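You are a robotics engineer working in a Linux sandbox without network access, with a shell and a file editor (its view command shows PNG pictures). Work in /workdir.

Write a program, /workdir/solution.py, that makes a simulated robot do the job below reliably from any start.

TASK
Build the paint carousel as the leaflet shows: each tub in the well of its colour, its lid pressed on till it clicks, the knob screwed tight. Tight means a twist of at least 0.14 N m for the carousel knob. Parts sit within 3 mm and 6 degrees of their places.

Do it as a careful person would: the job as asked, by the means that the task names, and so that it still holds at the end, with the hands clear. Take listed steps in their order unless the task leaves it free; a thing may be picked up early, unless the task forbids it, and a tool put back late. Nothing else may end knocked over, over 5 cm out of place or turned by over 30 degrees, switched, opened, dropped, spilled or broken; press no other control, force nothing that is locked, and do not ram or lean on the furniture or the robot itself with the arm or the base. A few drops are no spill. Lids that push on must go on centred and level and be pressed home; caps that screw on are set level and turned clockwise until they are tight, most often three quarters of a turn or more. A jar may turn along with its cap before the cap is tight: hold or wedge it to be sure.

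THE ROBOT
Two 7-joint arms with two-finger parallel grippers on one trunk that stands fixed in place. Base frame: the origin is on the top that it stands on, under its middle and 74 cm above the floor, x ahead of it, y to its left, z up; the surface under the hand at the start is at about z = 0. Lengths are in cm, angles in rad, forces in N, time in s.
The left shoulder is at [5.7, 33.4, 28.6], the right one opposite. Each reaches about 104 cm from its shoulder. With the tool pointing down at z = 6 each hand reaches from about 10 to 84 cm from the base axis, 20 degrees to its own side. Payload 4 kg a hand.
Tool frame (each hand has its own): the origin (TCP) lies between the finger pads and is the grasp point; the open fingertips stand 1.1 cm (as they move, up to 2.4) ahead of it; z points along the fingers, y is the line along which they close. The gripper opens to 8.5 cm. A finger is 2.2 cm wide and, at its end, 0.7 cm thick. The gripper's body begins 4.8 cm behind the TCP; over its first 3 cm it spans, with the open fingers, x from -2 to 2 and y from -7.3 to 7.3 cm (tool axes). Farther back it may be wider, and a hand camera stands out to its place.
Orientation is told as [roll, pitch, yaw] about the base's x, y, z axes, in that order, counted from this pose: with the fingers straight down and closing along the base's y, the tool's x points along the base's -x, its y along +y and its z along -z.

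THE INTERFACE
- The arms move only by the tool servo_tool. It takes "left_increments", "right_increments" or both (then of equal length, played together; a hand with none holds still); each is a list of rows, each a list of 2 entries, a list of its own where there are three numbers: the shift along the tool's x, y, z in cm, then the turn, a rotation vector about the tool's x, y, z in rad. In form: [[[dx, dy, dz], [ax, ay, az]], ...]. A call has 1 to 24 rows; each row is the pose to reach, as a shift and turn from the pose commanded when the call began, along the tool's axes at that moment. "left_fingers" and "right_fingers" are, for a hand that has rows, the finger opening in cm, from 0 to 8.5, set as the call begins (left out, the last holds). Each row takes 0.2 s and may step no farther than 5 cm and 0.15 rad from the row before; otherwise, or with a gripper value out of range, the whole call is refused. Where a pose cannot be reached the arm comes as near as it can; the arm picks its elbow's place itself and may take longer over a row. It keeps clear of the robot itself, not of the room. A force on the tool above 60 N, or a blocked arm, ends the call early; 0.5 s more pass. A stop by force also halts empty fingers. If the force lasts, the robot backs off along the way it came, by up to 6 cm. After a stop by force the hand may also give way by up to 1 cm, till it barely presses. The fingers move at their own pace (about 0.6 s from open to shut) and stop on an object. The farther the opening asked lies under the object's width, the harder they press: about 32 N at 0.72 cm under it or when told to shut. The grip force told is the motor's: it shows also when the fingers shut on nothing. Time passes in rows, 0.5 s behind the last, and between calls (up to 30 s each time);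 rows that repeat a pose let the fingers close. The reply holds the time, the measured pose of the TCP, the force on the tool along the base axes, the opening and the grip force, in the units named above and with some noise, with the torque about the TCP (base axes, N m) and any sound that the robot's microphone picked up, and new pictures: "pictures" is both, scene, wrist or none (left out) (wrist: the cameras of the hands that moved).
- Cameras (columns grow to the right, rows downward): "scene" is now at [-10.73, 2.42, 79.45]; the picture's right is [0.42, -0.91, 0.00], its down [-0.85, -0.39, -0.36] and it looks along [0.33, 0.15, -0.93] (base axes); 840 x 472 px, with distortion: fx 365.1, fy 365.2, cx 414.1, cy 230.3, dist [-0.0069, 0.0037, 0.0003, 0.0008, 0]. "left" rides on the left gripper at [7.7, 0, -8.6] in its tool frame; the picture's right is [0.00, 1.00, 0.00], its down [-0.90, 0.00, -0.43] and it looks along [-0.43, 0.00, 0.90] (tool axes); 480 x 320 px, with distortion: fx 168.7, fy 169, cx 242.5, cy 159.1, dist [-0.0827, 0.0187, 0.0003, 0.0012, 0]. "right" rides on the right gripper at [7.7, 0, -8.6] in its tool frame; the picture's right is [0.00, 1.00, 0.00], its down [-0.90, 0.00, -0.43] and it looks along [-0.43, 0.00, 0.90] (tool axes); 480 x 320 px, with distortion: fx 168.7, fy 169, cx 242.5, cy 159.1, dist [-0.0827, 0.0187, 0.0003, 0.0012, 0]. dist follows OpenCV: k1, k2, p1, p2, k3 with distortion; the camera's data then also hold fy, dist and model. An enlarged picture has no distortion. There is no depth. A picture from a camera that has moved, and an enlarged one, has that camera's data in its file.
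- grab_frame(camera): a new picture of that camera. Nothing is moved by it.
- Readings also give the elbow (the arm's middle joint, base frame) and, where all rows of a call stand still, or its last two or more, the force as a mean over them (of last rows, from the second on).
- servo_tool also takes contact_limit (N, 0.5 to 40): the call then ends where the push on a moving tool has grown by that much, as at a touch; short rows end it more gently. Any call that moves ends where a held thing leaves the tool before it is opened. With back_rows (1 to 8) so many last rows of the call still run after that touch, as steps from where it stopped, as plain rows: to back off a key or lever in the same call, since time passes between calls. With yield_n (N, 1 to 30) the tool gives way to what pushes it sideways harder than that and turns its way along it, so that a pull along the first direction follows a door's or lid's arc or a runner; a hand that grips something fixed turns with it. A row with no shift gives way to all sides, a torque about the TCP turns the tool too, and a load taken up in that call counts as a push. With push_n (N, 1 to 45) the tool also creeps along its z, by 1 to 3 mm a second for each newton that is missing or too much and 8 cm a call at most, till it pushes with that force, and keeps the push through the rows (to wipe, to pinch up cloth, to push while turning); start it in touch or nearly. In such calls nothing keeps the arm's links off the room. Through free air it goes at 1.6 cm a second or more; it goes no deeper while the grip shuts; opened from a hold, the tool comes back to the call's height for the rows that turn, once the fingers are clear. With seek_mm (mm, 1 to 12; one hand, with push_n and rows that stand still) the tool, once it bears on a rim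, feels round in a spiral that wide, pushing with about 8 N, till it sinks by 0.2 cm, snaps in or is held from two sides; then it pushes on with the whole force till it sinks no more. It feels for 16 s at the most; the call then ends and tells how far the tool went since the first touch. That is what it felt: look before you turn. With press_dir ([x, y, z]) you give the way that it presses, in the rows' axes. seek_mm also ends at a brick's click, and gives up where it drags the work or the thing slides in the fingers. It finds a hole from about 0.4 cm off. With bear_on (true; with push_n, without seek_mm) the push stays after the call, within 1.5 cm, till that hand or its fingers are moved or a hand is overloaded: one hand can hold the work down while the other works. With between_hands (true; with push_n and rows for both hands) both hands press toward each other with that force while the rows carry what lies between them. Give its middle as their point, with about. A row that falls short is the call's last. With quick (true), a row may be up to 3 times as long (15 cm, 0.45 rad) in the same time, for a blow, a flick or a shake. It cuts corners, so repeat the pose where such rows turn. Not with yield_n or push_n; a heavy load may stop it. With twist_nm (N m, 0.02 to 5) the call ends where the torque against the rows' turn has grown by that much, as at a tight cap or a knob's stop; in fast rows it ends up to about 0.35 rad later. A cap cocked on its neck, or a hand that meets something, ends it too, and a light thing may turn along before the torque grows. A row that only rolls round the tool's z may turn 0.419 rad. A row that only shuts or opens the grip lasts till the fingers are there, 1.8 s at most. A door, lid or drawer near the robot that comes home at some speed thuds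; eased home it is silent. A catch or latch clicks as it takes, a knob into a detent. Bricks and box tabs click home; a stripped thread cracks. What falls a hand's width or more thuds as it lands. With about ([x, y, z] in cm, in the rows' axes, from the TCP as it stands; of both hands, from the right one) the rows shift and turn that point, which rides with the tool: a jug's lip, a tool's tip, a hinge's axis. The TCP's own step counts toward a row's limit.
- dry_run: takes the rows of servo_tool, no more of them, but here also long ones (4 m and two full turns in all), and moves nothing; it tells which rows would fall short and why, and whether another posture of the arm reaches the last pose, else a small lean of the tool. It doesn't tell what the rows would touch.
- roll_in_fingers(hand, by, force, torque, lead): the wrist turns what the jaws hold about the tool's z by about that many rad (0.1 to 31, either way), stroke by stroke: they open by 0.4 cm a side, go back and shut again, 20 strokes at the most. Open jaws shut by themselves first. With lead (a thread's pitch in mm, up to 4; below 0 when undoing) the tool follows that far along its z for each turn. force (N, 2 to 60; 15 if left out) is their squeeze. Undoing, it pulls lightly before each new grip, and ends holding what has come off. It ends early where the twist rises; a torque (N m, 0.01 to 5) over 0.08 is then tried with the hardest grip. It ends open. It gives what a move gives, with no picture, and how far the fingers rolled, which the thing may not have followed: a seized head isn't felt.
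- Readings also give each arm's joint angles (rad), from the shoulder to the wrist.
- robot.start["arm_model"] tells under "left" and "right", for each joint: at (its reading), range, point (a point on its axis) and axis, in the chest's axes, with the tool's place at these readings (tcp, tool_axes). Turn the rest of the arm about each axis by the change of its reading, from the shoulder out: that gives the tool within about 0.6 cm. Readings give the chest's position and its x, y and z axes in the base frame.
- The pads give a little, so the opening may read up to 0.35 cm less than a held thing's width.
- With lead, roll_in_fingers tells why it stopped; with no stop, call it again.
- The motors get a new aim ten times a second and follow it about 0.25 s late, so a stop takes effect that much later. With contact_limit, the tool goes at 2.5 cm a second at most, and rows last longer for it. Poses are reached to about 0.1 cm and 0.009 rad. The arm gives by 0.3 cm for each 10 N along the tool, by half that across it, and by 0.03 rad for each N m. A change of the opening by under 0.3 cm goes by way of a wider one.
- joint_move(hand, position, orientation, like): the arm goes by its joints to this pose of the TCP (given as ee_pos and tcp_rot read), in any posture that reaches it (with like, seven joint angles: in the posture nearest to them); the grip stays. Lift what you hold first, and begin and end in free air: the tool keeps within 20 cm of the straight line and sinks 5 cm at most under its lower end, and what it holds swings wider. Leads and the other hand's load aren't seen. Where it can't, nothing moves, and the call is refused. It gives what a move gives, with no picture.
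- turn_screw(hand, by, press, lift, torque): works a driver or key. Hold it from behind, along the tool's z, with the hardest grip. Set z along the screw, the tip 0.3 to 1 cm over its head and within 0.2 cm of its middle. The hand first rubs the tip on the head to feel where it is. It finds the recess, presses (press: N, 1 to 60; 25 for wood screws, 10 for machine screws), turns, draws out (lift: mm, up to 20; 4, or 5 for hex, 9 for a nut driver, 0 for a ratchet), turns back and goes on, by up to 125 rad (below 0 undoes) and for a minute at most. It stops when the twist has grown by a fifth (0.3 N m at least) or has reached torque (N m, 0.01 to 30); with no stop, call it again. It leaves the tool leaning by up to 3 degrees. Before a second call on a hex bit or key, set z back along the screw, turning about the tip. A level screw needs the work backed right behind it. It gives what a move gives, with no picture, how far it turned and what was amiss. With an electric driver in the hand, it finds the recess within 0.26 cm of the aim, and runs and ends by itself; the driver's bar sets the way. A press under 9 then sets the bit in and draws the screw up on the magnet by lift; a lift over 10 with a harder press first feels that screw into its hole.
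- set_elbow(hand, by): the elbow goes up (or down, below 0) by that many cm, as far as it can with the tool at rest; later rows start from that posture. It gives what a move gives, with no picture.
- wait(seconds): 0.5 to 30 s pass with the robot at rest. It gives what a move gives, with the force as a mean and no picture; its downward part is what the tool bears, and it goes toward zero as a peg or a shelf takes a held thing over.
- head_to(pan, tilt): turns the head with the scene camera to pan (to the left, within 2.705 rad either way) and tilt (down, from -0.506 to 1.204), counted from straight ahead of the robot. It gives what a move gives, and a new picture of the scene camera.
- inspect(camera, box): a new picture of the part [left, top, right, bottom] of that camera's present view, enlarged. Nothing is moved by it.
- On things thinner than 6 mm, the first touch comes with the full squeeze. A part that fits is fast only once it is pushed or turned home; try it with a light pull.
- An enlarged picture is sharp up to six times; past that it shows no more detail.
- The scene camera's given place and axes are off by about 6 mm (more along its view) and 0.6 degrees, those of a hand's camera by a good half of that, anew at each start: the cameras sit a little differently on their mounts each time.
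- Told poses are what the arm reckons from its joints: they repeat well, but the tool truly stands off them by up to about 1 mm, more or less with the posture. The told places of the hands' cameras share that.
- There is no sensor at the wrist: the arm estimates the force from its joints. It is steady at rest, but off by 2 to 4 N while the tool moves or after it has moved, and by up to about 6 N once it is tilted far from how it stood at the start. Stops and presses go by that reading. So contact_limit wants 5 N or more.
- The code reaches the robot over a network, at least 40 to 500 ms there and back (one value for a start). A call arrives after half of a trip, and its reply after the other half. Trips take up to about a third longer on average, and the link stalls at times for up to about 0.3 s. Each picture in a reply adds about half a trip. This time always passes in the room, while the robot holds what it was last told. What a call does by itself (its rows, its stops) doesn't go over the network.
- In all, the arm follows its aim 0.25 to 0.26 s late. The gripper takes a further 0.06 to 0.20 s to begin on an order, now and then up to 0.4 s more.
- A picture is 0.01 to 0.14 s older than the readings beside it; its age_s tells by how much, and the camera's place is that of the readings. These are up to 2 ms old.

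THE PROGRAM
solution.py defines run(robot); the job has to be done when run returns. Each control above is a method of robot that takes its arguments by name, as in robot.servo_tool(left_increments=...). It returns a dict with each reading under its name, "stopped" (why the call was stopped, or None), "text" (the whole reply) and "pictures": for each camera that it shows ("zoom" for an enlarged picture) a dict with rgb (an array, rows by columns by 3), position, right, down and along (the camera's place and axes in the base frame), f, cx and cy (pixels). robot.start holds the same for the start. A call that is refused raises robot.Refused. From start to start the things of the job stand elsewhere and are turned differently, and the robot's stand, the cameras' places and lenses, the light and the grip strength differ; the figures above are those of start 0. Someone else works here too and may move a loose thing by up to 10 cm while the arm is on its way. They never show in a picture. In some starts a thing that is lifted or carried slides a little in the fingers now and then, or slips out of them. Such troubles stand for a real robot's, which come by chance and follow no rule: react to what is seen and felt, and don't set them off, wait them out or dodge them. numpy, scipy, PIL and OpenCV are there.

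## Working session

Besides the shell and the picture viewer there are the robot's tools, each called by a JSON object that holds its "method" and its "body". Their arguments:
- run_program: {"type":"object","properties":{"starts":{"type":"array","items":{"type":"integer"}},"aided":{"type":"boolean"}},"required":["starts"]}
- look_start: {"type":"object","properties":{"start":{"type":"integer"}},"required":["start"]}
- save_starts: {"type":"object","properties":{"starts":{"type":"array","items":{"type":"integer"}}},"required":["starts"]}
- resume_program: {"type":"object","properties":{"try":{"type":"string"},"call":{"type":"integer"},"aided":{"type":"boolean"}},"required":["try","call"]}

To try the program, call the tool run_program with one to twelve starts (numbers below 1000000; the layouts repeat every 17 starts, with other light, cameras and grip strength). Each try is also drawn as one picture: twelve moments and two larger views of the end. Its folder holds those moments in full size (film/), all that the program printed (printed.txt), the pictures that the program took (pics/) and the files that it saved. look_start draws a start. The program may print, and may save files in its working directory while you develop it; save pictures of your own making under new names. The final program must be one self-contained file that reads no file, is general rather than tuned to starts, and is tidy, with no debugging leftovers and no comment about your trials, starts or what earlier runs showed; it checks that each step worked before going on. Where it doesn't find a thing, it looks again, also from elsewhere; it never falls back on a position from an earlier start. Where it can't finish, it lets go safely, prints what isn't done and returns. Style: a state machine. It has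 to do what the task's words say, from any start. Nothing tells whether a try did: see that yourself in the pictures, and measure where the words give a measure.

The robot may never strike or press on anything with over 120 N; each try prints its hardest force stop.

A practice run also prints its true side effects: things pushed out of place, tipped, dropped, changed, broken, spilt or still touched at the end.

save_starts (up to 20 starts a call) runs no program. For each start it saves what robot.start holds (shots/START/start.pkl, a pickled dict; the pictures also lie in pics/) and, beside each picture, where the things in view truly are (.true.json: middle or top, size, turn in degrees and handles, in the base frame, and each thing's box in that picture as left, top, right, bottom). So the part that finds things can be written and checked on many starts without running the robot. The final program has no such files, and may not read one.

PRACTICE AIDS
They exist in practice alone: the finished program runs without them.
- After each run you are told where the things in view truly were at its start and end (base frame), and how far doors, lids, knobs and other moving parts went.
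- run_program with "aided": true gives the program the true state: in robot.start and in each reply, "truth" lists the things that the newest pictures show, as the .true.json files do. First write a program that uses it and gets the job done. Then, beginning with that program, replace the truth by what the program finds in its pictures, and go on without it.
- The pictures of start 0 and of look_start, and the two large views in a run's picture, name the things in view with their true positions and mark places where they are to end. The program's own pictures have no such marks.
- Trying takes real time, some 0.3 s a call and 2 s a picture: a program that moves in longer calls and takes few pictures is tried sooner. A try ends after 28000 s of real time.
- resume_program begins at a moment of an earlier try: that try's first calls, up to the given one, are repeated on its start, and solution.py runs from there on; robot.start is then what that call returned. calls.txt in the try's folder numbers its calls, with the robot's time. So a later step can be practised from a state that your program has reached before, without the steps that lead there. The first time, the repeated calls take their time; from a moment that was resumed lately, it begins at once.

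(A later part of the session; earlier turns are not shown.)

```bash
cd /workdir; sed -n 301,600p src/50_job.py
```

```text
                for arm in self.hands.arms}

    def approach(self):
        part = self.part
        self.hands.go_over(part.pose.p, [0, 0, 10], self.arm_costs(), part.width + ROOM)
        if part.fast or self.world.seated(part):
            return State.CHECK
        self.examine()
        return State.GRASP

    def grasp(self):
        """Sights the part from straight above and from the way in, then takes it and lifts it."""
        part, hands, options = self.part, self.hands, []
        ledge, back = ledges(part, self.view), 1.2 + (part.shape.height - part.grab + 0.7 if part.stands else 2.6)
        for cost, tool in grasps(part):
            above = tool.moved(-back * tool.axis)
            high = above.moved(4.5 * UP)
            overhead = (part.pose.p - high.apply(LENS)) * [1, 1, 0]
            aside = high.moved(overhead if tool.R[2, 0] > -0.2 else -LENS[0] * tool.R[:, 0])
            options += [(cost + ledge(tool) + extra, [first, high, above, tool]) for extra, first in ((0, aside), (2, high))]
        _, high, above, tool = hands.go(options, self.arm_costs(), part.width + ROOM, part)
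        planned, span = part.pose, min(part.shape.radius, 4) + 1.8
        views = [self.arm.look(planned.p, span)]
        self.arm.servo(line(self.arm.pose, high) + line(high, above, 2.5))
        views.append(self.arm.look(planned.p, span))
        found = slide(part.shape, planned, views[0], 0.5).pose
        fits = [refine(part.shape, guess, views, [0.3, 0.3, 0.3, sway, sway, 0.1], start=9)
                for guess, sway in ((found.settled(), 1e-4), (found, 0.1))]
        part.pose = fits[int(fits[1].support > fits[0].support + 0.04)].pose
        if refine(part.shape, part.pose, views[1:], [0.03] * 6, start=2).support < 0.3:
            raise Trouble("it has moved")
        tool = Pose(part.pose.p, swing(planned.axis, part.pose.axis)) * tool.moved(-planned.p)
        part.tried.append(tool)
        self.arm.move(tool.moved((0.6 - back) * tool.axis))
        for _ in range(2):
            if self.arm.move(tool, 0.3, contact_limit=7):
                break
        if norm(self.arm.pose.p - tool.p) > 0.3:
            raise Trouble("the fingers met something")
        hands.take(part)
        self.arm.move(self.arm.pose.moved(3 * UP), 0.6)
        part.tried.clear()
        part.blanks.clear()
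        return State.CARRY if self.may_mount() else State.SET_DOWN

    def may_mount(self):
        part, lean = self.part, np.pi - self.hands.hold.tilt
        limit = {self.world.knob: 0.06, self.world.turntable: 0.35}.get(part, 0.2)
        return part.due and part.failures < PATIENCE and lean < limit and self.strain_at_seat(self.arm) < 0

    def set_down(self):
        """Stands the part on a free spot, or lays it there if it is not held from its upper end."""
        part, hands, world = self.part, self.hands, self.world
        with contextlib.suppress(Trouble):
            hands.hold = hands.seen_hold()
        now, columns = self.arm.pose * hands.hold, world.columns(part)
        axis = UP if hands.hold.tilt > 1.8 else unit(np.cross(UP, self.arm.pose.R[:, 1]) * hands.hold.axis[0])
        drop = part.shape.drop(Pose(R=swing(UP, axis)))
        spots = []
        for x, y, room in [*world.spots, (*part.pose.p[:2], 0)]:
            middle = np.array([x, y, drop])
            gap = min(clearance(np.array([[x, y, 0, part.shape.radius]]), columns), norm(middle - world.post) - 13)
            strain = sum(np.clip(arm.strain(Pose(middle, DOWN)) + 6, 0, 8) for arm in (*hands.arms, self.arm))
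            spots.append((max(5 - gap, 0)**2 / 3 + max(3.5 - room, 0) + 0.3 * strain + 0.04 * norm(middle - now.p), gap, middle))
        spots = sorted((spot for spot in spots if spot[1] > 0.2), key=lambda spot: spot[0])[:60:4]
        tools = [(cost, hands.tool_for(middle, axis, spin)) for cost, _, middle in spots for spin in YAWS]
        _, tool = hands.go([(cost, [tool.moved(2 * UP), tool]) for cost, tool in tools], target=part)
        for _ in range(3):
            self.arm.move(tool.moved(-0.4 * UP), 0.15, contact_limit=7)
            if hands.bottom < 1.2:
                hands.let_go()
                return State.CHOOSE
        world.spots = world.spots[norm(world.spots[:, :2] - (tool * hands.hold).p[:2]) > 5]
        raise Trouble("something is in the way there")

    # ---- building

    def carry(self):
        """Brings the part to the carousel, and sights its place from straight above."""
        part, hands, world = self.part, self.hands, self.world
        seat, options = world.seat(part), []
        over = np.r_[seat[:2], FOOT.height + 2.4 + part.shape.half]
        for spin in YAWS:
            high, low = hands.tool_for(over, spin=spin), hands.tool_for(seat + self.shortfall() * UP, spin=spin)
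            aside = high.moved(-max(LENS[0], part.shape.radius + 2.3) * unit(high.R[:, 0] * [1, 1, 0]))
            turning = [hands.tool_for(seat, spin=spin + angle) for angle in STROKE[::5] if part is world.knob]
            options.append((0, [aside, high, low, *turning]))
        hands.go(options, target=part)
        if not self.sight_carousel(15):
            return State.RELOCATE
        if norm(world.seat(part) - seat) > 1.0:
            raise Trouble("the carousel has moved")
        shape, entry = part.socket
        target = Pose(np.r_[world.seat(part)[:2], part.floor + entry - shape.half])
        view = self.arm.look(target.p, shape.radius + 1.2)
        fit = refine(shape, slide(shape, target, view, 0.3).pose, [view], [0.1, 0.1, 0.03, 0.01, 0.01, 0.01])
        if fit.support < 0.25:
            raise Trouble("its place does not show")
        self.aim = np.r_[fit.pose.apply(shape.half * UP)[:2], seat[2]]
        self.arm.move(hands.tool_for(np.r_[self.aim[:2], over[2]]))
        hands.hold = hands.seen_hold()
        if not self.may_mount():
            raise Trouble("it has turned in the fingers")
        return State.MOUNT

    def sight_carousel(self, radius):
        view = self.arm.look(self.world.post + 3 * UP, radius)
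        if self.hands.held:
            view.screens = [(self.part.shape, self.arm.pose * self.hands.hold)]
        return self.world.locate(view)

    def relocate(self):
        """Looks for the carousel from higher up and from several sides."""
        for yaw in (None, 0, 2.1, -2.1):
            with contextlib.suppress(Trouble):
                self.hands.go_over(self.world.post, [8, 0, 28], yaw=yaw)
                if self.sight_carousel(24):
                    break
        raise Trouble("the carousel did not show where it was")

    def shortfall(self):
        """How far over its seat the held part is when the palm has come down to the post."""
        if self.part.paint in COLOURS:
            return 0.0
        return max(0.0, FOOT.height + 0.35 - PALM - self.hands.hold.p[2] - self.world.seat(self.part)[2])

    def mount(self):
        """Lowers the part into its place; where it catches on an edge, feels round for the way in."""
        part, hands, arm, entry = self.part, self.hands, self.arm, self.part.socket[1]
        rest, place = 0.1 + (entry if part is self.world.knob else self.shortfall()), self.aim.copy()
        home = part.floor + rest + 0.2
        for gap in (0.8, 0.4):
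            arm.move(hands.tool_for(place + (entry + gap) * UP), 1.5)
        for _ in range(4):
            arm.move(hands.tool_for(place + rest * UP), 0.12, contact_limit=7)
            if hands.bottom > home:
                arm.servo([arm.pose] * 2, push_n=7, seek_mm=4)
            if hands.bottom < home or (part.shape is LID and self.link.heard("snap", "click")):
                break
            place[:2] = (arm.pose * hands.hold).p[:2]
        else:
            raise Trouble("it does not go in")
        if part is self.world.knob:
            return State.THREAD
        hands.let_go()
        part.pose = Pose(self.aim, part.pose.R)
        return State.CHECK

    def thread(self):
        """Turns the knob by more than a whole turn under a light push, so that its thread catches."""
        hands, arm, width = self.hands, self.arm, self.part.width
        stroke = [hands.tool_for((arm.pose * hands.hold).p, spin=angle) for angle in STROKE]
        with contextlib.suppress(Trouble):
            arm.servo(stroke, push_n=7, twist_nm=0.4)
            arm.set_fingers(width + ROOM)
            arm.servo(stroke[::-1])
            if arm.grip(width):
                arm.servo(stroke, push_n=7, twist_nm=0.4)
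        hands.let_go()
        return State.CHECK

    def check(self):
        """Sees that the part sits in its place, and whether it has still to be made fast."""
        part = self.part
        self.hands.rise()
        if not (self.sits() or self.sight_carousel(15) and self.sits()):
            self.examine()
            if not self.world.seated(part):
                raise Trouble("it does not sit in its place")
        if not part.fast and part.shape in (KNOB, LID):
            return State.SCREW if part.shape is KNOB else State.PRESS
        part.done = True
        self.link.sounds.clear()
        return State.CHOOSE

    def straddle(self):
        """Sets the open fingertips round the knob."""
        part = self.part
        place = part.pose.p + (fingertip(part.width) - part.shape.half + 0.2) * UP
        tools = [Pose(place, attitude([0, 0, yaw])) for yaw in YAWS]
        _, tool = self.hands.go([(0, [tool.moved(2.5 * UP), tool]) for tool in tools], None, part.width + ROOM, part)
        self.arm.move(tool, 0.5)
        self.arm.move(tool)

    def roll(self, by, torque):
        return self.link.call("roll_in_fingers", hand=self.arm.name, by=by, force=30, torque=torque,
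                              lead=np.copysign(10 * PITCH, by))

    def screw(self):
        """Gives the knob two turns. It has to sink by them, or get tight at the end of its thread."""
        part, seat = self.part, self.world.seat(self.part)
        for _ in range(2):
            before = part.pose.p[2]
            self.straddle()
            reply = self.roll(4 * np.pi, TIGHT + 0.03)
            reckoned = before - PITCH * reply["fingers rolled"] / (2 * np.pi)
            tight = "torque asked" in (reply["stopped"] or "") and reckoned < seat[2] + 0.3
            if tight:
                self.roll(0.6, 2 * TIGHT)
            self.hands.rise()
            if not self.sits():
                return State.CHECK
            part.fast = tight and part.pose.p[2] < seat[2] + 0.3
            if part.fast:
                return State.CHECK
            if part.pose.p[2] < before - PITCH:
                return State.SCREW
        if part.pose.p[2] < seat[2] + 0.3:
            raise Trouble("it does not get tight")
        return State.UNSCREW

    def unscrew(self):
        """Takes off a knob that does not run on its thread."""
        self.straddle()
        self.roll(-6 * np.pi, 2 * TIGHT)
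        if self.arm.reading("opening") < self.part.width + 0.2:
            self.hands.take(self.part)
        raise Trouble("it did not run on its thread")

    def press(self):
        """Presses on the lid's middle with the shut fingertips. It has to click and lie low."""
        part, arm = self.part, self.arm
        top = part.pose.apply(part.shape.half * UP) + fingertip(0) * UP
        tools = [Pose(top, attitude([0, 0, yaw])) for yaw in YAWS]
        arm.set_fingers(0)
        _, tool = self.hands.go([(0, [tool.moved(1.2 * UP), tool]) for tool in tools], target=part)
        arm.move(tool.moved(-0.5 * UP), 0.15, contact_limit=6)
        home = self.world.seat(part)[2] + part.shape.half + fingertip(0)
        for force in (20, 32):
            arm.servo([arm.pose] * 8, push_n=force)
            part.fast = self.link.heard("snap", "click") and abs(arm.pose.p[2] - home + 0.25) < 0.4
            if part.fast:
                return State.CHECK
        raise Trouble("it did not click")

    # ---- ending

    def review(self):
        """Looks once more at the knob and the lids, which hold all the rest."""
        self.part = self.world.knob
        if not self.part.done or self.part.failures >= PATIENCE:
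            return State.FINISH
        self.hands.go_over(self.world.post, [LENS[0], 0, 18], None, 8.5)
        if not self.sight_carousel(15):
            return State.RELOCATE
        for part in (self.world.knob, *self.world.lids):
            self.part = part
            if part.done and not self.sits():
                part.done = False
                raise Trouble("it no longer sits in its place")
        return State.FINISH

    def recover(self):
        part, hands = self.part, self.hands
        part.failures += 1
        part.blamed.append(self.arm)
        with contextlib.suppress(Trouble):
            hands.rise()
        if hands.held and not self.arm.gripping:
            pose, hands.held = self.arm.pose * hands.hold, None
            at_seat = part.due and norm((pose.p - self.world.seat(part))[:2]) < 1
            part.pose = Pose(np.r_[pose.p[:2], (part.floor if at_seat else 0.45) + part.shape.half], pose.R)
        if hands.held:
            if part.failures > PATIENCE + 3:
                return State.FINISH
            return State.CARRY if self.may_mount() and part.failures % 3 else State.SET_DOWN
        if len(self.world.spots) == 0:
            return State.SURVEY if part.failures < 5 else State.FINISH
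        if part.failures % 5 == 0 and part.pose and not self.world.seated(part):
            part.lose()
        return State.CHOOSE

    def finish(self):
        with contextlib.suppress(Trouble):
            if self.hands.held:
                self.arm.move(self.arm.pose.moved(-self.hands.bottom * UP), 0.3, contact_limit=7)
                self.hands.let_go()
        with contextlib.suppress(Trouble):
            self.hands.rise()
            self.hands.park()
        left = [part.name for part in self.world.parts if not part.done]
        print("Not done: " + ", ".join(left) if left else "The carousel is built.")
        return State.END


def run(robot):
    Job(robot).run()
```

{"method": "run_program", "body": {"starts": [33,34,35,36,37,38,39,40], "aided": true}}

```text
start 33: the program ran to its end; ended at 919 s after 544 calls; force stops 0; side effects: none; picture: runs/021_start33/film.png
truly, at the start (base frame, cm): carousel foot middle [40.6, 6.8, 5.5], turned 78.0 degrees; bearing ring middle [25.2, 8.7, 0.6], turned 58.0 degrees; carousel turntable middle [39.1, 49.5, 2.3], turned 73.0 degrees; red paint tub middle [42.1, 18.1, 1.9], turned -169.0 degrees; yellow paint tub middle [38.3, -5.0, 2.8], turned -161.0 degrees; green paint tub middle [19.0, 3.3, 1.9], turned -170.0 degrees; blue paint tub middle [26.2, -28.2, 1.9], turned -169.0 degrees; purple paint tub middle [44.1, -20.6, 2.8], turned 79.0 degrees; carrying grip middle [33.7, 18.6, 1.8], turned 162.0 degrees; red tub lid middle [26.1, -19.1, 1.5], turned 68.0 degrees; yellow tub lid middle [46.7, -5.9, 1.5], turned -90.0 degrees; green tub lid middle [32.1, -21.0, 1.5], turned 31.0 degrees; blue tub lid middle [50.5, -14.8, 1.3], turned 145.0 degrees; purple tub lid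 middle [12.6, -6.8, 0.6], turned 173.0 degrees; carousel knob middle [22.0, 42.5, 1.5], turned 29.0 degrees; carousel leaflet middle [61.5, 10.0, 13.3], turned -90.0 degrees
truly, at the end (base frame, cm): carousel foot middle [40.1, 6.7, 5.5], turned 77.0 degrees; bearing ring middle [40.2, 6.7, 2.4], turned 62.0 degrees; carousel turntable middle [40.2, 6.8, 4.7], turned 77.0 degrees; red paint tub middle [45.7, 5.5, 5.6], turned -136.0 degrees; yellow paint tub middle [43.1, 11.7, 5.6], turned -156.0 degrees; green paint tub middle [36.3, 11.1, 5.6], turned -140.0 degrees; blue paint tub middle [34.8, 4.5, 5.6], turned 162.0 degrees; purple paint tub middle [40.6, 1.0, 5.6], turned 80.0 degrees; carrying grip middle [40.1, 6.8, 8.3], turned 167.0 degrees; red tub lid middle [45.7, 5.5, 7.5], turned 71.0 degrees; yellow tub lid middle [43.1, 11.7, 7.5], turned -87.0 degrees; green tub lid middle [36.3, 11.1, 7.5], turned 47.0 degrees; blue tub lid middle [34.8, 4.5, 7.5], turned 148.0 degrees; purple tub lid middle [40.6, 1.0, 7.5], turned 128.0 degrees; carousel knob middle [40.1, 6.7, 11.2], turned -46.0 degrees; yellow painting shirt middle [38.9, -38.0, 3.3], its own corners (two of the hem, then the upper outer ends) [[30.5, -38.9, 0.2], [37.5, -37.6, 0.1], [43.4, -47.7, 0.1], [32.9, -30.6, 0.1]], the middle of its top edge [47.6, -40.6, 0.2], 21% lying open
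The carousel is built.

start 34: the program ran to its end; ended at 1000 s after 552 calls; force stops 0; side effects: none; picture: runs/021_start34/film.png
truly, at the start (base frame, cm): carousel foot middle [34.0, 20.0, 5.5], turned -90.0 degrees; bearing ring middle [21.6, 31.9, 1.2], turned 152.0 degrees; carousel turntable middle [35.7, 42.5, 2.7], turned -90.0 degrees; red paint tub middle [27.6, -10.0, 2.8], turned 98.0 degrees; yellow paint tub middle [28.2, -0.5, 2.8], turned 116.0 degrees; green paint tub middle [18.8, 14.0, 1.9], turned 149.0 degrees; blue paint tub middle [15.9, -6.9, 1.9], turned 156.0 degrees; purple paint tub middle [13.6, 21.6, 1.9], turned 163.0 degrees; carrying grip middle [43.4, 26.9, 1.8], turned 179.0 degrees; red tub lid middle [21.6, 4.9, 1.5], turned -91.0 degrees; yellow tub lid middle [52.9, -14.3, 0.6], turned -160.0 degrees; green tub lid middle [11.0, 2.1, 0.6], turned -14.0 degrees; blue tub lid middle [48.8, -6.7, 0.6], turned -114.0 degrees; purple tub lid middle [40.1, 9.6, 0.6], turned -84.0 degrees; carousel knob middle [21.5, 60.3, 0.9], turned -110.0 degrees; carousel leaflet middle [56.5, 20.0, 13.3], turned -90.0 degrees
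truly, at the end (base frame, cm): carousel foot middle [28.0, 22.6, 5.5], turned -88.0 degrees; bearing ring middle [28.0, 22.6, 2.4], turned 146.0 degrees; carousel turntable middle [28.0, 22.6, 4.7], turned -28.0 degrees; red paint tub middle [25.4, 17.4, 5.6], turned 103.0 degrees; yellow paint tub middle [32.0, 18.5, 5.6], turned 120.0 degrees; blue paint tub middle [27.1, 28.4, 5.6], turned -157.0 degrees; purple paint tub middle [22.3, 23.5, 5.6], turned 121.0 degrees; carrying grip middle [28.0, 22.6, 8.3], turned -177.0 degrees; red tub lid middle [25.4, 17.4, 7.5], turned -89.0 degrees; yellow tub lid middle [32.0, 18.5, 7.5], turned -158.0 degrees; green tub lid middle [33.2, 25.1, 7.5], turned -15.0 degrees; blue tub lid middle [27.1, 28.4, 7.5], turned -114.0 degrees; purple tub lid middle [22.3, 23.5, 7.5], turned -53.0 degrees; carousel knob middle [28.0, 22.6, 11.2], turned 147.0 degrees; carousel part board middle [31.5, 42.5, 0.5], turned -90.0 degrees
calibrate, bearing ring: the pictures of the foot disagree
The carousel is built.

start 35: the program ran to its end; ended at 949 s after 526 calls; force stops 0; side effects: none; picture: runs/021_start35/film.png
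truly, at the start (base frame, cm): carousel foot middle [39.2, 13.1, 5.5], turned -102.0 degrees; bearing ring middle [35.2, 55.4, 0.6], turned 168.0 degrees; carousel turntable middle [40.5, 33.7, 2.7], turned 179.0 degrees; red paint tub middle [25.3, -25.3, 1.9], turned 67.0 degrees; yellow paint tub middle [27.4, 23.9, 1.9], turned -33.0 degrees; green paint tub middle [26.3, 8.2, 1.9], turned 134.0 degrees; blue paint tub middle [51.0, -19.4, 1.9], turned 124.0 degrees; purple paint tub middle [16.8, -6.7, 1.9], turned 87.0 degrees; carrying grip middle [15.1, 31.8, 1.8], turned -142.0 degrees; red tub lid middle [16.9, -15.5, 0.6], turned -121.0 degrees; yellow tub lid middle [49.3, -13.3, 1.5], turned 162.0 degrees; green tub lid middle [21.3, 23.2, 0.6], turned -149.0 degrees; blue tub lid middle [46.8, -0.8, 1.5], turned 142.0 degrees; purple tub lid middle [31.0, -11.4, 1.5], turned 116.0 degrees; carousel knob middle [23.3, 14.9, 0.9], turned -28.0 degrees; yellow painting shirt middle [38.9, -33.0, 3.3], its own corners (two of the hem, then the upper outer ends) [[30.5, -33.9, 0.2], [37.5, -32.6, 0.1], [43.4, -42.7, 0.1], [32.9, -25.6, 0.1]], the middle of its top edge [47.6, -35.6, 0.2], 21% lying open
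truly, at the end (base frame, cm): carousel foot middle [39.2, 13.2, 5.5], turned -102.0 degrees; bearing ring middle [39.2, 13.2, 2.4], turned 173.0 degrees; carousel turntable middle [39.2, 13.2, 4.7], turned -178.0 degrees; red paint tub middle [39.0, 19.0, 5.6], turned 40.0 degrees; yellow paint tub middle [33.6, 14.8, 5.6], turned -30.0 degrees; green paint tub middle [35.9, 8.3, 5.6], turned 91.0 degrees; blue paint tub middle [42.7, 8.6, 5.6], turned 125.0 degrees; purple paint tub middle [44.6, 15.1, 5.6], turned 149.0 degrees; carrying grip middle [39.2, 13.2, 8.3], turned -137.0 degrees; red tub lid middle [39.0, 19.0, 7.5], turned -133.0 degrees; yellow tub lid middle [33.6, 14.8, 7.5], turned 165.0 degrees; green tub lid middle [35.9, 8.3, 7.5], turned -147.0 degrees; blue tub lid middle [42.7, 8.6, 7.5], turned 142.0 degrees; purple tub lid middle [44.6, 15.1, 7.5], turned 146.0 degrees; carousel knob middle [39.2, 13.2, 11.2], turned -147.0 degrees
The carousel is built.

start 36: the program ran to its end; ended at 1299 s after 729 calls; force stops 0; side effects: none; picture: runs/021_start36/film.png
truly, at the start (base frame, cm): carousel foot middle [28.9, 13.5, 5.5], turned -92.0 degrees; bearing ring middle [23.1, 50.8, 1.2], turned 11.0 degrees; carousel turntable middle [40.8, 40.4, 2.7], turned -89.0 degrees; red paint tub middle [25.0, -12.7, 2.8], turned 63.0 degrees; yellow paint tub middle [31.8, -1.1, 2.8], turned -131.0 degrees; green paint tub middle [44.2, -13.0, 2.8], turned 4.0 degrees; blue paint tub middle [12.1, -14.5, 1.9], turned 95.0 degrees; purple paint tub middle [37.4, -7.9, 2.8], turned 170.0 degrees; carrying grip middle [24.9, 23.4, 1.8], turned 92.0 degrees; red tub lid middle [20.5, -21.1, 0.6], turned -135.0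 degrees; yellow tub lid middle [48.5, 10.8, 0.6], turned -179.0 degrees; green tub lid middle [46.9, -18.5, 1.1], turned -64.0 degrees; blue tub lid middle [8.7, -1.5, 0.6], turned 124.0 degrees; purple tub lid middle [40.9, 14.2, 0.6], turned -74.0 degrees; carousel knob middle [20.0, 1.6, 0.9], turned 149.0 degrees; carousel leaflet middle [62.0, 16.3, 13.3], turned -89.0 degrees
truly, at the end (base frame, cm): carousel foot middle [28.9, 13.5, 5.5], turned -93.0 degrees; bearing ring middle [28.9, 13.5, 2.4], turned 8.0 degrees; carousel turntable middle [28.9, 13.4, 4.7], turned -83.0 degrees; red paint tub middle [23.2, 12.7, 5.6], turned 118.0 degrees; yellow paint tub middle [27.8, 7.7, 5.6], turned -157.0 degrees; green paint tub middle [33.9, 10.6, 5.6], turned 6.0 degrees; blue paint tub middle [33.2, 17.4, 5.6], turned 98.0 degrees; purple paint tub middle [26.4, 18.6, 5.6], turned 174.0 degrees; carrying grip middle [28.9, 13.4, 8.3], turned 97.0 degrees; red tub lid middle [23.2, 12.7, 7.5], turned -117.0 degrees; yellow tub lid middle [27.8, 7.7, 7.5], turned 168.0 degrees; green tub lid middle [33.9, 10.6, 7.5], turned -36.0 degrees; blue tub lid middle [33.2, 17.4, 7.5], turned 124.0 degrees; purple tub lid middle [26.4, 18.6, 7.5], turned -91.0 degrees; carousel knob middle [28.9, 13.5, 11.2], turned 151.0 degrees
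chart, bearing ring: joint_move was refused: it found no way there; nothing moved
grasp, red tub: it has moved
approach, red tub: it is not where it seemed to be
carry, green lid: it left the fingers
approach, green lid: it is not where it seemed to be
set_down, green lid: something is in the way there
set_down, green lid: something is in the way there
set_down, green lid: something is in the way there
set_down, green lid: something is in the way there
set_down, green lid: something is in the way there
The carousel is built.

start 37: the program ran to its end; ended at 1079 s after 535 calls; force stops 0; side effects: none; picture: runs/021_start37/film.png
truly, at the start (base frame, cm): carousel foot middle [35.8, 3.7, 5.5], turned 145.0 degrees; bearing ring middle [15.4, 18.1, 0.6], turned 111.0 degrees; carousel turntable middle [37.6, 23.9, 2.7], turned -1.0 degrees; red paint tub middle [31.9, -31.4, 1.9], turned 96.0 degrees; yellow paint tub middle [39.9, -10.9, 2.8], turned 120.0 degrees; green paint tub middle [29.0, -18.5, 2.8], turned -17.0 degrees; blue paint tub middle [15.8, -25.3, 1.9], turned 46.0 degrees; purple paint tub middle [44.1, -30.8, 1.9], turned 128.0 degrees; carrying grip middle [20.8, 9.4, 1.8], turned -36.0 degrees; red tub lid middle [10.0, -13.8, 0.6], turned -157.0 degrees; yellow tub lid middle [37.6, -19.1, 1.5], turned 9.0 degrees; green tub lid middle [61.7, -21.0, 0.6], turned -130.0 degrees; blue tub lid middle [32.2, -10.7, 1.5], turned -56.0 degrees; purple tub lid middle [48.8, -2.1, 0.6], turned 121.0 degrees; carousel knob middle [28.2, 44.0, 0.9], turned 64.0 degrees; yellow painting shirt middle [38.9, -43.0, 3.3], its own corners (two of the hem, then the upper outer ends) [[30.5, -43.9, 0.2], [37.5, -42.6, 0.1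], [43.4, -52.7, 0.1], [32.9, -35.6, 0.1]], the middle of its top edge [47.6, -45.6, 0.2], 21% lying open
truly, at the end (base frame, cm): carousel foot middle [35.8, 3.7, 5.5], turned 145.0 degrees; carousel turntable middle [35.8, 3.7, 4.7], turned -1.0 degrees; red paint tub middle [35.6, -2.1, 5.6], turned 95.0 degrees; yellow paint tub middle [41.2, 1.7, 5.6], turned 151.0 degrees; green paint tub middle [39.3, 8.3, 5.6], turned -31.0 degrees; blue paint tub middle [32.5, 8.4, 5.6], turned 47.0 degrees; purple paint tub middle [30.3, 2.0, 5.6], turned 173.0 degrees; carrying grip middle [35.8, 3.7, 8.3], turned -35.0 degrees; red tub lid middle [35.6, -2.1, 7.5], turned -157.0 degrees; yellow tub lid middle [41.2, 1.7, 7.5], turned -6.0 degrees; green tub lid middle [39.3, 8.3, 7.5], turned -144.0 degrees; blue tub lid middle [32.5, 8.4, 7.5], turned -12.0 degrees; purple tub lid middle [30.3, 2.0, 7.5], turned 122.0 degrees; carousel knob middle [35.8, 3.7, 11.2], turned -41.0 degrees; yellow painting shirt middle [38.9, -43.0, 3.3], its own corners (two of the hem, then the upper outer ends) [[30.5, -43.9, 0.2], [37.5, -42.6, 0.1], [43.4, -52.7, 0.1], [32.9, -35.6, 0.1]], the middle of its top edge [47.6, -45.6, 0.2], 21% lying open
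grasp, green lid: it has moved
approach, green lid: it is not where it seemed to be
The carousel is built.

start 38: the program ran to its end; ended at 974 s after 570 calls; force stops 0; side effects: none; picture: runs/021_start38/film.png
truly, at the start (base frame, cm): carousel foot middle [40.8, 22.4, 5.5], turned -85.0 degrees; bearing ring middle [26.0, 51.9, 1.5], turned -32.0 degrees; carousel turntable middle [40.7, 42.5, 2.7], turned -90.0 degrees; red paint tub middle [43.3, 12.9, 1.6], turned -3.0 degrees; yellow paint tub middle [44.4, -16.4, 1.9], turned -16.0 degrees; green paint tub middle [29.9, 15.5, 1.9], turned 115.0 degrees; blue paint tub middle [46.4, -8.7, 2.8], turned -49.0 degrees; purple paint tub middle [20.7, 16.9, 1.9], turned 136.0 degrees; carrying grip middle [21.4, 24.1, 1.8], turned 108.0 degrees; red tub lid middle [16.3, -10.9, 0.6], turned -26.0 degrees; yellow tub lid middle [36.7, -15.4, 0.6], turned -113.0 degrees; green tub lid middle [16.0, -0.9, 0.6], turned -6.0 degrees; blue tub lid middle [35.1, -5.6, 1.5], turned 98.0 degrees; purple tub lid middle [44.7, 0.6, 1.5], turned 180.0 degrees; carousel knob middle [33.3, 8.7, 1.8], turned -136.0 degrees; yellow painting shirt middle [38.9, -28.0, 3.3], its own corners (two of the hem, then the upper outer ends) [[30.5, -29.0, 0.2], [37.5, -27.6, 0.1], [43.4, -37.8, 0.1], [32.9, -20.6, 0.1]], the middle of its top edge [47.6, -30.6, 0.2], 21% lying open
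truly, at the end (base frame, cm): carousel foot middle [35.2, 22.6, 5.5], turned -86.0 degrees; bearing ring middle [35.2, 22.6, 2.4], turned -49.0 degrees; carousel turntable middle [35.2, 22.6, 4.7], turned -90.0 degrees; red paint tub middle [29.4, 22.6, 5.6], turned -42.0 degrees; yellow paint tub middle [33.4, 17.1, 5.6], turned 14.0 degrees; green paint tub middle [39.9, 19.1, 5.6], turned 85.0 degrees; blue paint tub middle [39.8, 25.9, 5.6], turned -48.0 degrees; purple paint tub middle [33.3, 28.1, 5.6], turned 137.0 degrees; carrying grip middle [35.2, 22.6, 8.3], turned 169.0 degrees; red tub lid middle [29.4, 22.6, 7.5], turned 6.0 degrees; yellow tub lid middle [33.4, 17.1, 7.5], turned -110.0 degrees; green tub lid middle [39.9, 19.1, 7.5], turned -35.0 degrees; blue tub lid middle [39.8, 25.9, 7.5], turned 99.0 degrees; purple tub lid middle [33.3, 28.1, 7.5], turned 180.0 degrees; carousel knob middle [35.2, 22.6, 11.2], turned 76.0 degrees; carousel part board middle [36.5, 42.5, 0.5], turned -90.0 degrees
calibrate, bearing ring: the pictures of the foot disagree
The carousel is built.

start 39: the program ran to its end; ended at 862 s after 545 calls; force stops 0; side effects: none; picture: runs/021_start39/film.png
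truly, at the start (base frame, cm): carousel foot middle [39.0, 15.0, 5.5], turned -90.0 degrees; bearing ring middle [40.9, 55.9, 0.6], turned -170.0 degrees; carousel turntable middle [36.5, 34.9, 2.7], turned -148.0 degrees; red paint tub middle [59.3, -13.7, 1.9], turned -101.0 degrees; yellow paint tub middle [28.9, 15.9, 1.9], turned 66.0 degrees; green paint tub middle [12.6, -2.8, 1.9], turned 154.0 degrees; blue paint tub middle [45.6, -14.8, 2.8], turned -4.0 degrees; purple paint tub middle [18.5, -8.3, 1.9], turned 91.0 degrees; carrying grip middle [33.3, 59.1, 1.8], turned 115.0 degrees; red tub lid middle [36.9, -18.3, 1.2], turned 40.0 degrees; yellow tub lid middle [27.9, 7.6, 0.6], turned 143.0 degrees; green tub lid middle [20.6, 8.4, 0.6], turned 137.0 degrees; blue tub lid middle [41.6, -0.7, 1.5], turned 50.0 degrees; purple tub lid middle [44.7, 5.1, 0.6], turned 88.0 degrees; carousel knob middle [18.1, 40.2, 0.9], turned 99.0 degrees; carousel leaflet middle [61.5, 15.0, 13.3], turned -90.0 degrees
truly, at the end (base frame, cm): carousel foot middle [39.0, 15.0, 5.5], turned -90.0 degrees; bearing ring middle [39.0, 15.0, 2.4], turned -163.0 degrees; carousel turntable middle [39.0, 15.0, 4.7], turned -145.0 degrees; red paint tub middle [35.6, 19.7, 5.6], turned -143.0 degrees; yellow paint tub middle [33.4, 13.3, 5.6], turned 61.0 degrees; green paint tub middle [38.8, 9.2, 5.6], turned 158.0 degrees; blue paint tub middle [44.4, 13.1, 5.6], turned 14.0 degrees; purple paint tub middle [42.4, 19.6, 5.6], turned 167.0 degrees; carrying grip middle [39.0, 15.0, 8.3], turned 117.0 degrees; red tub lid middle [35.6, 19.7, 7.5], turned 46.0 degrees; yellow tub lid middle [33.4, 13.3, 7.5], turned 145.0 degrees; green tub lid middle [38.8, 9.2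, 7.5], turned 169.0 degrees; blue tub lid middle [44.4, 13.1, 7.5], turned 36.0 degrees; purple tub lid middle [42.4, 19.6, 7.5], turned 88.0 degrees; carousel knob middle [39.0, 15.0, 11.2], turned 101.0 degrees
The carousel is built.

start 40: the program ran to its end; ended at 901 s after 528 calls; force stops 0; side effects: none; picture: runs/021_start40/film.png
truly, at the start (base frame, cm): carousel foot middle [34.7, 14.7, 5.5], turned -179.0 degrees; bearing ring middle [25.2, 49.6, 0.6], turned -179.0 degrees; carousel turntable middle [39.5, 33.7, 2.7], turned -175.0 degrees; red paint tub middle [52.4, -20.5, 1.9], turned 62.0 degrees; yellow paint tub middle [22.3, 12.1, 1.9], turned -99.0 degrees; green paint tub middle [17.7, 6.8, 1.9], turned -14.0 degrees; blue paint tub middle [29.4, -21.4, 1.9], turned -4.0 degrees; purple paint tub middle [22.2, 19.3, 1.9], turned -103.0 degrees; carrying grip middle [45.3, 53.6, 1.8], turned -38.0 degrees; red tub lid middle [27.8, -8.5, 1.5], turned -34.0 degrees; yellow tub lid middle [15.1, -4.8, 0.6], turned 138.0 degrees; green tub lid middle [27.9, -0.1, 1.5], turned 137.0 degrees; blue tub lid middle [45.9, 9.3, 0.6], turned 34.0 degrees; purple tub lid middle [56.2, -13.8, 0.6], turned -46.0 degrees; carousel knob middle [18.3, 40.1, 0.9], turned 174.0 degrees; yellow painting shirt middle [38.9, -33.0, 3.3], its own corners (two of the hem, then the upper outer ends) [[30.5, -33.9, 0.2], [37.5, -32.6, 0.1], [43.4, -42.7, 0.1], [32.9, -25.6, 0.1]], the middle of its top edge [47.6, -35.6, 0.2], 21% lying open
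truly, at the end (base frame, cm): carousel foot middle [34.7, 14.7, 5.5], turned -179.0 degrees; bearing ring middle [34.7, 14.7, 2.4], turned -179.0 degrees; carousel turntable middle [34.7, 14.7, 4.7], turned -175.0 degrees; red paint tub middle [34.2, 20.5, 5.6], turned 19.0 degrees; yellow paint tub middle [29.1, 16.0, 5.6], turned -99.0 degrees; green paint tub middle [31.6, 9.7, 5.6], turned 9.0 degrees; blue paint tub middle [38.4, 10.2, 5.6], turned 14.0 degrees; purple paint tub middle [40.1, 16.9, 5.6], turned -53.0 degrees; carrying grip middle [34.7, 14.7, 8.3], turned -33.0 degrees; red tub lid middle [34.2, 20.5, 7.5], turned -46.0 degrees; yellow tub lid middle [29.1, 16.0, 7.5], turned 141.0 degrees; green tub lid middle [31.6, 9.7, 7.5], turned 138.0 degrees; blue tub lid middle [38.4, 10.2, 7.5], turned 34.0 degrees; purple tub lid middle [40.1, 16.9, 7.5], turned -46.0 degrees; carousel knob middle [34.7, 14.7, 11.2], turned 173.0 degrees
carry, green tub: it left the fingers
The carousel is built.
```

```bash
cd /workdir; grep -n "green lid" runs/021_start36/log.txt | head -5; awk '/APPROACH green lid/{f=1} f{print} /APPROACH blue lid/{exit}' runs/021_start36/log.txt | cut -c1-220 | head -120
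```

```text
193:[745]     fit v79 green lid 22.3 0.49 [ 43.5  -11.73   0.5 ] t173.5 true ([46.9, -18.5, 1.1], 20, -64.0)
287:[978] APPROACH green lid [ 46.33 -18.55   1.43] t20.9
289:[982]     fit v116 green lid 14.4 0.73 [ 46.98 -18.53   1.35] t20.3 true ([46.9, -18.5, 1.1], 20, -64.0)
290:[982] GRASP green lid 
294:[1004] CARRY green lid 
[978] APPROACH green lid [ 46.33 -18.55   1.43] t20.9
[982]     at left [ 46.21 -18.59  11.36] [-0.   -0.    2.09] q [ 0.7  1.1 -0.8  0.8  0.7  1.4 -0.2]
[982]     fit v116 green lid 14.4 0.73 [ 46.98 -18.53   1.35] t20.3 true ([46.9, -18.5, 1.1], 20, -64.0)
[982] GRASP green lid 
[995]     at right [ 44.43 -13.33  12.53] [-0.09 -0.34  1.96] q [-0.   0.5 -0.3  1.9 -0.3  0.7 -1.2]
[1002]     took [-0.   0.   1.9] t179.7 3.47 37.7
[1004]     supports [0.41, 0.78, 0.88]
[1004] CARRY green lid 
[1008]       call servo {} stopped in row 12 (right hand): the held thing left the tool  [38.53, 3.02, 12.35] F [-0.2, 0.8, -1.4] T [0.02, -0.04, 0.16] 
[1008]   !!! TROUBLE carry green lid it left the fingers [38.53  3.02 12.35]
[1008] RECOVER green lid 
[1008] APPROACH green lid [38.52  3.28  1.  ] t7.4
[1009]     at right [38.77  3.09 10.96] [-0.    0.    1.83] q [ 0.9  0.6  0.1  1.6 -0.   0.9 -2.1]
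[1009]   !!! TROUBLE approach green lid it is not where it seemed to be [38.77  3.09 10.96]
[1009] RECOVER green lid 
[1009] SEARCH green lid 
[1012]     at right [38.18  5.   20.04] [-0.    0.    1.83] q [ 0.9  0.5  0.1  1.5 -0.   1.1 -2.1]
[1012]     scan v120 missing []
[1012] APPROACH green lid [42.36 -6.73  1.49] t174.3
[1030]     at left [42.37 -6.69 11.61] [ 0.  -0.  -2.1] q [ 0.6  0.8 -0.4  1.4  0.3  1.  -2.1]
[1030]     fit v121 green lid 20.5 0.43 [42.5  -6.69  1.42] t178.8 true ([42.4, -6.7, 1.5], 0, -51.0)
[1030] GRASP green lid 
[1034]     at left [ 42.62 -10.69  15.22] [ 0.   -0.54 -1.54] q [ 0.2  0.7 -0.6  1.7 -0.   0.4 -2.3]
[1042]     took [0.59 0.   2.05] t29.9 3.43 39.1
[1043]     supports [0.39, 0.39, 0.42]
[1043] SET_DOWN green lid 
[1043]     hold v124 [ 0.63 -0.05  1.99] t28.5 mis [ 0.04 -0.05 -0.05] true [ 0.5  -0.11  1.97]
[1048]     at left [43.28 -6.61  4.12] [-0.04  1.08 -2.38] q [ 1.3  1.3  0.1  1.1  0.8  1.5 -2.4]
[1051]       call servo {'contact_limit': 7} stopped in row 10 (left hand): the force on the tool changed  [43.27, -6.62, 3.2] F [-0.5, 1.5, 1.4] T [0.32, -0.23, 0.17] 
[1054] APPROACH green lid [44.67 -5.12  2.81] t90.0
[1058]     at left [44.72 -5.1  12.85] [ 0.    0.   -2.36] q [ 0.5  0.8 -0.4  1.4  0.3  1.1 -1.8]
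[1058]     fit v125 green lid 14.9 0.6 [44.79 -5.09  2.74] t89.3 true ([44.6, -5.1, 2.6], 90, -44.0)
[1058] GRASP green lid 
[1065]     at left [47.46 -2.29 16.06] [ 0.   -0.51  0.8 ] q [ 0.5  0.9 -0.9  1.3  1.1  1.6  0.8]
[1073]     took [-0.03  0.    2.05] t119.8 3.47 35.6
[1075]     supports [0.66, 0.65, 0.79]
[1075] SET_DOWN green lid 
[1075]     hold v128 [ 0.03 -0.02  1.95] t119.7 mis [ 0.06 -0.02 -0.1 ] true [0.02 0.11 1.96]
[1080]     at left [44.22 -1.59  3.48] [0.02 1.05 1.34] q [-0.5  1.7 -1.4  1.8  0.8  0.6  1.1]
[1082]       call servo {'contact_limit': 7} stopped in row 8 (left hand): the force on the tool changed   [44.17, -1.57, 2.94] F [1.6, 1.0, -0.2] T [-0.37, 0.15, 0.1] 
[1083]       call servo {'contact_limit': 7} stopped in row 4 (left hand): the force on the tool changed   [44.17, -1.56, 2.94] F [0.7, -0.6, 0.4] T [-0.28, 0.2, -0.11] 
[1085]       call servo {'contact_limit': 7} stopped in row 4 (left hand): the force on the tool changed   [44.17, -1.54, 2.96] F [1.6, 0.2, 0.3] T [-0.21, 0.46, -0.05] 
[1085]   !!! TROUBLE set_down green lid something is in the way there [44.17 -1.54  2.96]
[1085] RECOVER green lid 
[1087] SET_DOWN green lid 
[1087]     hold v129 [ 0.04 -0.02  1.95] t120.1 mis [ 0.01 -0.   -0.  ] true [0.05 0.05 1.92]
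[1090]     at left [32.44 -6.72  3.55] [0.04 1.04 0.82] q [-0.2  1.7 -1.4  1.6  0.7  1.   1.3]
[1092]       call servo {'contact_limit': 7} stopped in row 8 (left hand): the force on the tool changed   [32.48, -6.65, 2.95] F [0.1, 0.5, -0.1] T [-0.57, 0.39, 0.32] 
[1094]       call servo {'contact_limit': 7} stopped in row 4 (left hand): the force on the tool changed   [32.48, -6.62, 2.95] F [-0.1, 0.0, 1.1] T [-0.26, 0.51, 0.11] 
[1095]       call servo {'contact_limit': 7} stopped in row 4 (left hand): the force on the tool changed   [32.48, -6.61, 2.95] F [0.2, 0.2, 1.3] T [-0.22, 0.25, 0.02] 
[1095]   !!! TROUBLE set_down green lid something is in the way there [32.48 -6.61  2.95]
[1095] RECOVER green lid 
[1097] SET_DOWN green lid 
[1097]     hold v130 [ 0.02 -0.02  1.97] t120.2 mis [-0.02  0.01  0.02] true [0.07 0.02 1.95]
[1100]     at left [ 34.18 -12.05   3.49] [0.01 1.04 0.81] q [-0.1  1.7 -1.5  1.5  0.7  1.   1.4]
[1103]       call servo {'contact_limit': 7} stopped in row 8 (left hand): the force on the tool changed   [34.28, -12.02, 2.93] F [0.2, -0.4, 0.9] T [-0.44, 0.04, 0.05] 
[1104]       call servo {'contact_limit': 7} stopped in row 5 (left hand): the force on the tool changed   [34.3, -12.0, 2.96] F [0.2, -0.6, 1.1] T [-0.24, 0.2, 0.05] 
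[1106]       call servo {'contact_limit': 7} stopped in row 4 (left hand): the force on the tool changed   [34.32, -12.03, 2.95] F [-0.2, -0.7, 0.7] T [-0.09, 0.23, 0.14] 
[1106]   !!! TROUBLE set_down green lid something is in the way there [ 34.32 -12.03   2.95]
[1106] RECOVER green lid 
[1108] SET_DOWN green lid 
[1108]     hold v131 [ 0.03 -0.02  1.97] t120.2 mis [ 0.01 -0.   -0.01] true [0.05 0.06 1.95]
[1110]     at left [ 39.29 -12.67   3.45] [0.03 1.05 1.08] q [-0.2  1.7 -1.4  1.5  0.7  0.7  1.2]
[1113]       call servo {'contact_limit': 7} stopped in row 8 (left hand): the force on the tool changed   [39.22, -12.63, 2.96] F [0.7, 1.7, 0.8] T [-0.41, 0.27, -0.06] 
[1114]       call servo {'contact_limit': 7} stopped in row 4 (left hand): the force on the tool changed   [39.22, -12.62, 2.96] F [1.3, 1.1, 0.7] T [-0.29, 0.2, 0.07] 
[1116]       call servo {'contact_limit': 7} stopped in row 4 (left hand): the force on the tool changed   [39.24, -12.63, 2.98] F [0.5, 0.5, 1.4] T [-0.18, -0.05, 0.04] 
[1116]   !!! TROUBLE set_down green lid something is in the way there [ 39.24 -12.63   2.98]
[1116] RECOVER green lid 
[1118] SET_DOWN green lid 
[1118]     hold v132 [ 0.03 -0.03  1.96] t120.2 mis [ 0.01 -0.01 -0.01] true [0.04 0.08 1.99]
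[1121]     at left [46.08 -6.12  3.52] [0.04 1.04 1.88] q [-0.2  1.3 -0.8  2.1  0.5 -0.5  0.8]
[1123]       call servo {'contact_limit': 7} stopped in row 8 (left hand): the force on the tool changed   [46.01, -6.15, 3.02] F [2.3, 0.1, -0.3] T [-0.26, -0.06, 0.04] 
[1125]       call servo {'contact_limit': 7} stopped in row 4 (left hand): the force on the tool changed   [46.01, -6.13, 3.02] F [0.7, 0.5, -0.2] T [-0.31, -0.05, -0.05] 
[1126]       call servo {'contact_limit': 7} stopped in row 4 (left hand): the force on the tool changed   [46.02, -6.14, 3.02] F [1.2, -0.4, 0.2] T [-0.14, -0.12, -0.05] 
[1126]   !!! TROUBLE set_down green lid something is in the way there [46.02 -6.14  3.02]
[1126] RECOVER green lid 
[1128] SET_DOWN green lid 
[1128]     hold v133 [ 0.04 -0.03  1.96] t120.2 mis [0. 0. 0.] true [-0.05  0.01  1.98]
[1132]     at left [45.99 20.82  3.46] [0.03 1.04 1.87] q [-1.2  1.6 -1.2  2.1  0.9  0.4  1. ]
[1136]       call servo {'contact_limit': 7} stopped in row 14 (left hand): the force on the tool changed  [46.07, 20.85, 2.1] F [1.1, 0.7, 0.1] T [-0.43, 0.07, -0.03] 
[1139] APPROACH green lid [46.55 19.2   1.15] t0.3
[1156]     at right [46.64 19.19 11.24] [-0.  -0.   2.1] q [ 0.8  1.  -0.2  0.8  0.2  1.3 -2. ]
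[1156]     fit v134 green lid 22.0 0.89 [46.44 19.25  0.71] t0.6 true ([46.4, 19.3, 0.6], 0, -36.0)
[1156] GRASP green lid 
[1161]     at right [40.   23.52  9.74] [-0.02 -0.    2.56] q [ 0.9  1.  -0.3  0.9  0.3  1.2 -1.8]
[1168]     took [ 0.03 -0.    1.83] t179.8 3.47 38.9
[1170]     supports [0.71, 0.72, 0.8]
[1170] CARRY green lid 
[1173]     at right [27.47 14.59 15.74] [-0.    0.    2.56] q [ 0.9  0.7 -0.4  1.4  0.3  1.1 -1.9]
[1173]     locate v137 1 [28.91 13.49  0.  ]
[1176]     hold v139 [0.04 0.01 1.81] t179.5 mis [ 0.01  0.01 -0.02] true [ 0.03 -0.01  1.82]
[1176]     supports [0.43, 0.73, 0.75, 0.73, 0.45, 0.48, 0.54, 0.4]
[1176] MOUNT green lid [33.93 10.41  7.55]
[1184] CHECK green lid 
[1185]     sits v140 True [33.97 10.43  7.76] t0.5 true ([33.9, 10.5, 7.6], 0, -36.0)
[1185]     supports [0.76, 0.76]
[1185] PRESS green lid [33.97 10.43  7.76] t0.5
[1189]     at right [33.91 10.44 11.89] [ 0.   -0.    2.62] q [ 0.8  0.7 -0.4  1.5  0.3  1.  -1.8]
[1194]       call servo {'push_n': 20} None HEARD snap [34.21, 10.6, 10.25] F [-0.7, -2.4, 19.2] T [0.03, -0.03, 0.13] 
[1194] CHECK green lid 
[1196]     sits v141 True [33.93 10.51  7.63] t0.5 true ([33.9, 10.6, 7.5], 0, -37.0)
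[1196]     supports [0.81, 0.81]
[1196] APPROACH blue lid [ 8.96 -1.38  1.52] t13.3
```

```bash
cd /workdir; grep -n "locate\|^\[[0-9]*\] [A-Z]" runs/021_start33/log.txt | cut -c1-160 | head -50; head -30 runs/021_start36/log.txt | cut -c1-200
```

```text
1:[0] SURVEY bearing ring 
2:[20]     locate v1 1 [40.01  7.71  0.  ]
3:[20] CALIBRATE bearing ring 
5:[27]     locate v2 1 [40.91  6.75  0.  ]
10:[47]     locate v6 1 [40.83  6.91  0.  ]
15:[54] CHART bearing ring 
18:[67] SEARCH knob 
20:[91] APPROACH bearing ring [25.14  8.69  0.35] t1.7
24:[103] GRASP bearing ring 
28:[123] CARRY bearing ring 
30:[125]     locate v15 1 [40.63  6.86  0.  ]
33:[127] MOUNT bearing ring [40.58  6.87  2.35]
36:[157] CHECK bearing ring 
38:[160]     locate v19 1 [40.39  6.45  0.  ]
41:[160] APPROACH turntable [38.95 49.69  2.25] t3.3
44:[174] GRASP turntable 
48:[184] CARRY turntable 
50:[189]     locate v24 1 [40.36  6.41  0.  ]
53:[191] MOUNT turntable [40.37  6.4   4.7 ]
57:[247] CHECK turntable 
60:[249] APPROACH carrying grip [33.64 18.63  1.65] t0.2
63:[251] GRASP carrying grip 
67:[262] CARRY carrying grip 
69:[266]     locate v31 1 [40.11  6.67  0.  ]
72:[267] MOUNT carrying grip [40.12  6.71  8.3 ]
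73:[281] CHECK carrying grip 
76:[282] APPROACH knob [21.53 42.28  1.99] t22.1
79:[286] GRASP knob 
83:[301] SET_DOWN knob 
87:[310] APPROACH knob [37.43 26.4   1.79] t0.2
90:[312] GRASP knob 
94:[323] CARRY knob 
96:[326]     locate v42 1 [40.09  6.68  0.  ]
99:[328] MOUNT knob [40.1   6.75 11.15]
100:[331] THREAD knob 
105:[361] CHECK knob 
108:[362] SCREW knob [40.07  6.73 11.78] t0.7
112:[429] SCREW knob [40.07  6.73 11.52] t0.7
116:[496] SCREW knob [40.1   6.73 11.25] t0.8
121:[543] CHECK knob 
124:[543] APPROACH red tub [41.64 18.01  2.4 ] t1.9
128:[545] GRASP red tub 
132:[557] CARRY red tub 
134:[559]     locate v53 1 [40.07  6.73  0.  ]
137:[562] MOUNT red tub [45.73  5.27  5.6 ]
138:[570] CHECK red tub 
141:[572] APPROACH yellow tub [38.04 -4.99  3.15] t0.3
145:[574] GRASP yellow tub 
149:[588] CARRY yellow tub 
151:[591]     locate v60 1 [40.05  6.69  0.  ]
[0] SURVEY bearing ring 
[21]     locate v1 1 [28.5  13.99  0.  ]
[21] CALIBRATE bearing ring 
[30]     at left [27.52 12.3  27.01] [-0.   -0.   -2.09] q [ 0.1  0.1 -0.7  1.9  0.   1.2 -1.8]
[30]     locate v2 1 [29.06 13.58  0.  ]
[33]     at left [29.1  13.54 19.02] [-0.01  0.   -1.31] q [ 0.2  0.2 -0.5  2.1  0.1  0.9 -2.7]
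[36]     at left [26.13  8.44 15.52] [ 0.01  0.   -2.09] q [ 0.3  0.3 -0.7  2.1  0.3  0.8 -2.3]
[38]     at left [29.03 13.58 15.54] [ 0.    0.   -2.88] q [-0.1  0.4 -1.   2.2  0.4  0.8 -1.4]
[53]     at right [28.   15.19 27.  ] [-0.    0.01  2.1 ] q [ 0.7  0.7 -0.8  1.2  0.5  1.5 -2.5]
[53]     locate v6 1 [29.07 13.07  0.  ]
[56]     at right [29.04 13.1  18.95] [-0.   -0.01  2.88] q [ 0.6  0.8 -1.   1.4  0.6  1.3 -1.9]
[59]     at right [26.07 18.32 15.53] [-0.    0.01  2.09] q [ 0.8  0.8 -0.7  1.3  0.5  1.2 -2.6]
[70]     at right [29.04 13.06 15.52] [0.   0.   1.31] q [ 0.5  1.3 -1.7  1.5  1.3  1.7  2.5]
[70]     supports [0.83, 0.83, 0.84, 0.84, 0.87, 0.83, 0.82, 0.83, 0.83, 0.83, 0.82, 0.85, 0.79, 0.86]
[70] CHART bearing ring 
[73]   !!! TROUBLE chart bearing ring joint_move was refused: it found no way there; nothing moved [29.02 13.02 37.61]
[73] RECOVER bearing ring 
[73] SURVEY bearing ring 
[84]     locate v10 1 [28.5  13.99  0.  ]
[84] CALIBRATE bearing ring 
[93]     at left [27.48 12.17 27.21] [ 0.  -0.  -2.1] q [-0.2  0.1 -1.1  1.9  0.1  1.2 -1.9]
[93]     locate v11 1 [28.95 13.51  0.  ]
[96]     at left [29.01 13.54 18.98] [-0.01  0.   -1.3 ] q [ 0.   0.2 -0.8  2.1  0.2  0.9 -2.8]
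[99]     at left [25.94  8.29 15.45] [ 0.    0.   -2.09] q [ 0.1  0.4 -1.   2.1  0.5  0.8 -2.4]
[102]     at left [28.99 13.52 15.57] [ 0.01 -0.   -2.88] q [-0.2  0.5 -1.3  2.2  0.6  0.9 -1.7]
[117]     at right [28.06 15.22 27.04] [-0.   -0.    2.09] q [ 0.8  0.7 -0.7  1.2  0.4  1.4 -2.5]
[117]     locate v15 1 [28.88 13.47  0.  ]
[120]     at right [28.86 13.43 19.03] [0.   0.   2.88] q [ 0.6  0.8 -0.9  1.4  0.6  1.3 -1.8]
[123]     at right [25.88 18.69 15.5 ] [ 0.   -0.    2.09] q [ 0.9  0.8 -0.6  1.3  0.5  1.2 -2.6]
[134]     at right [28.9  13.55 15.49] [0.   0.   1.31] q [ 0.5  1.3 -1.7  1.4  1.3  1.7  2.5]
```

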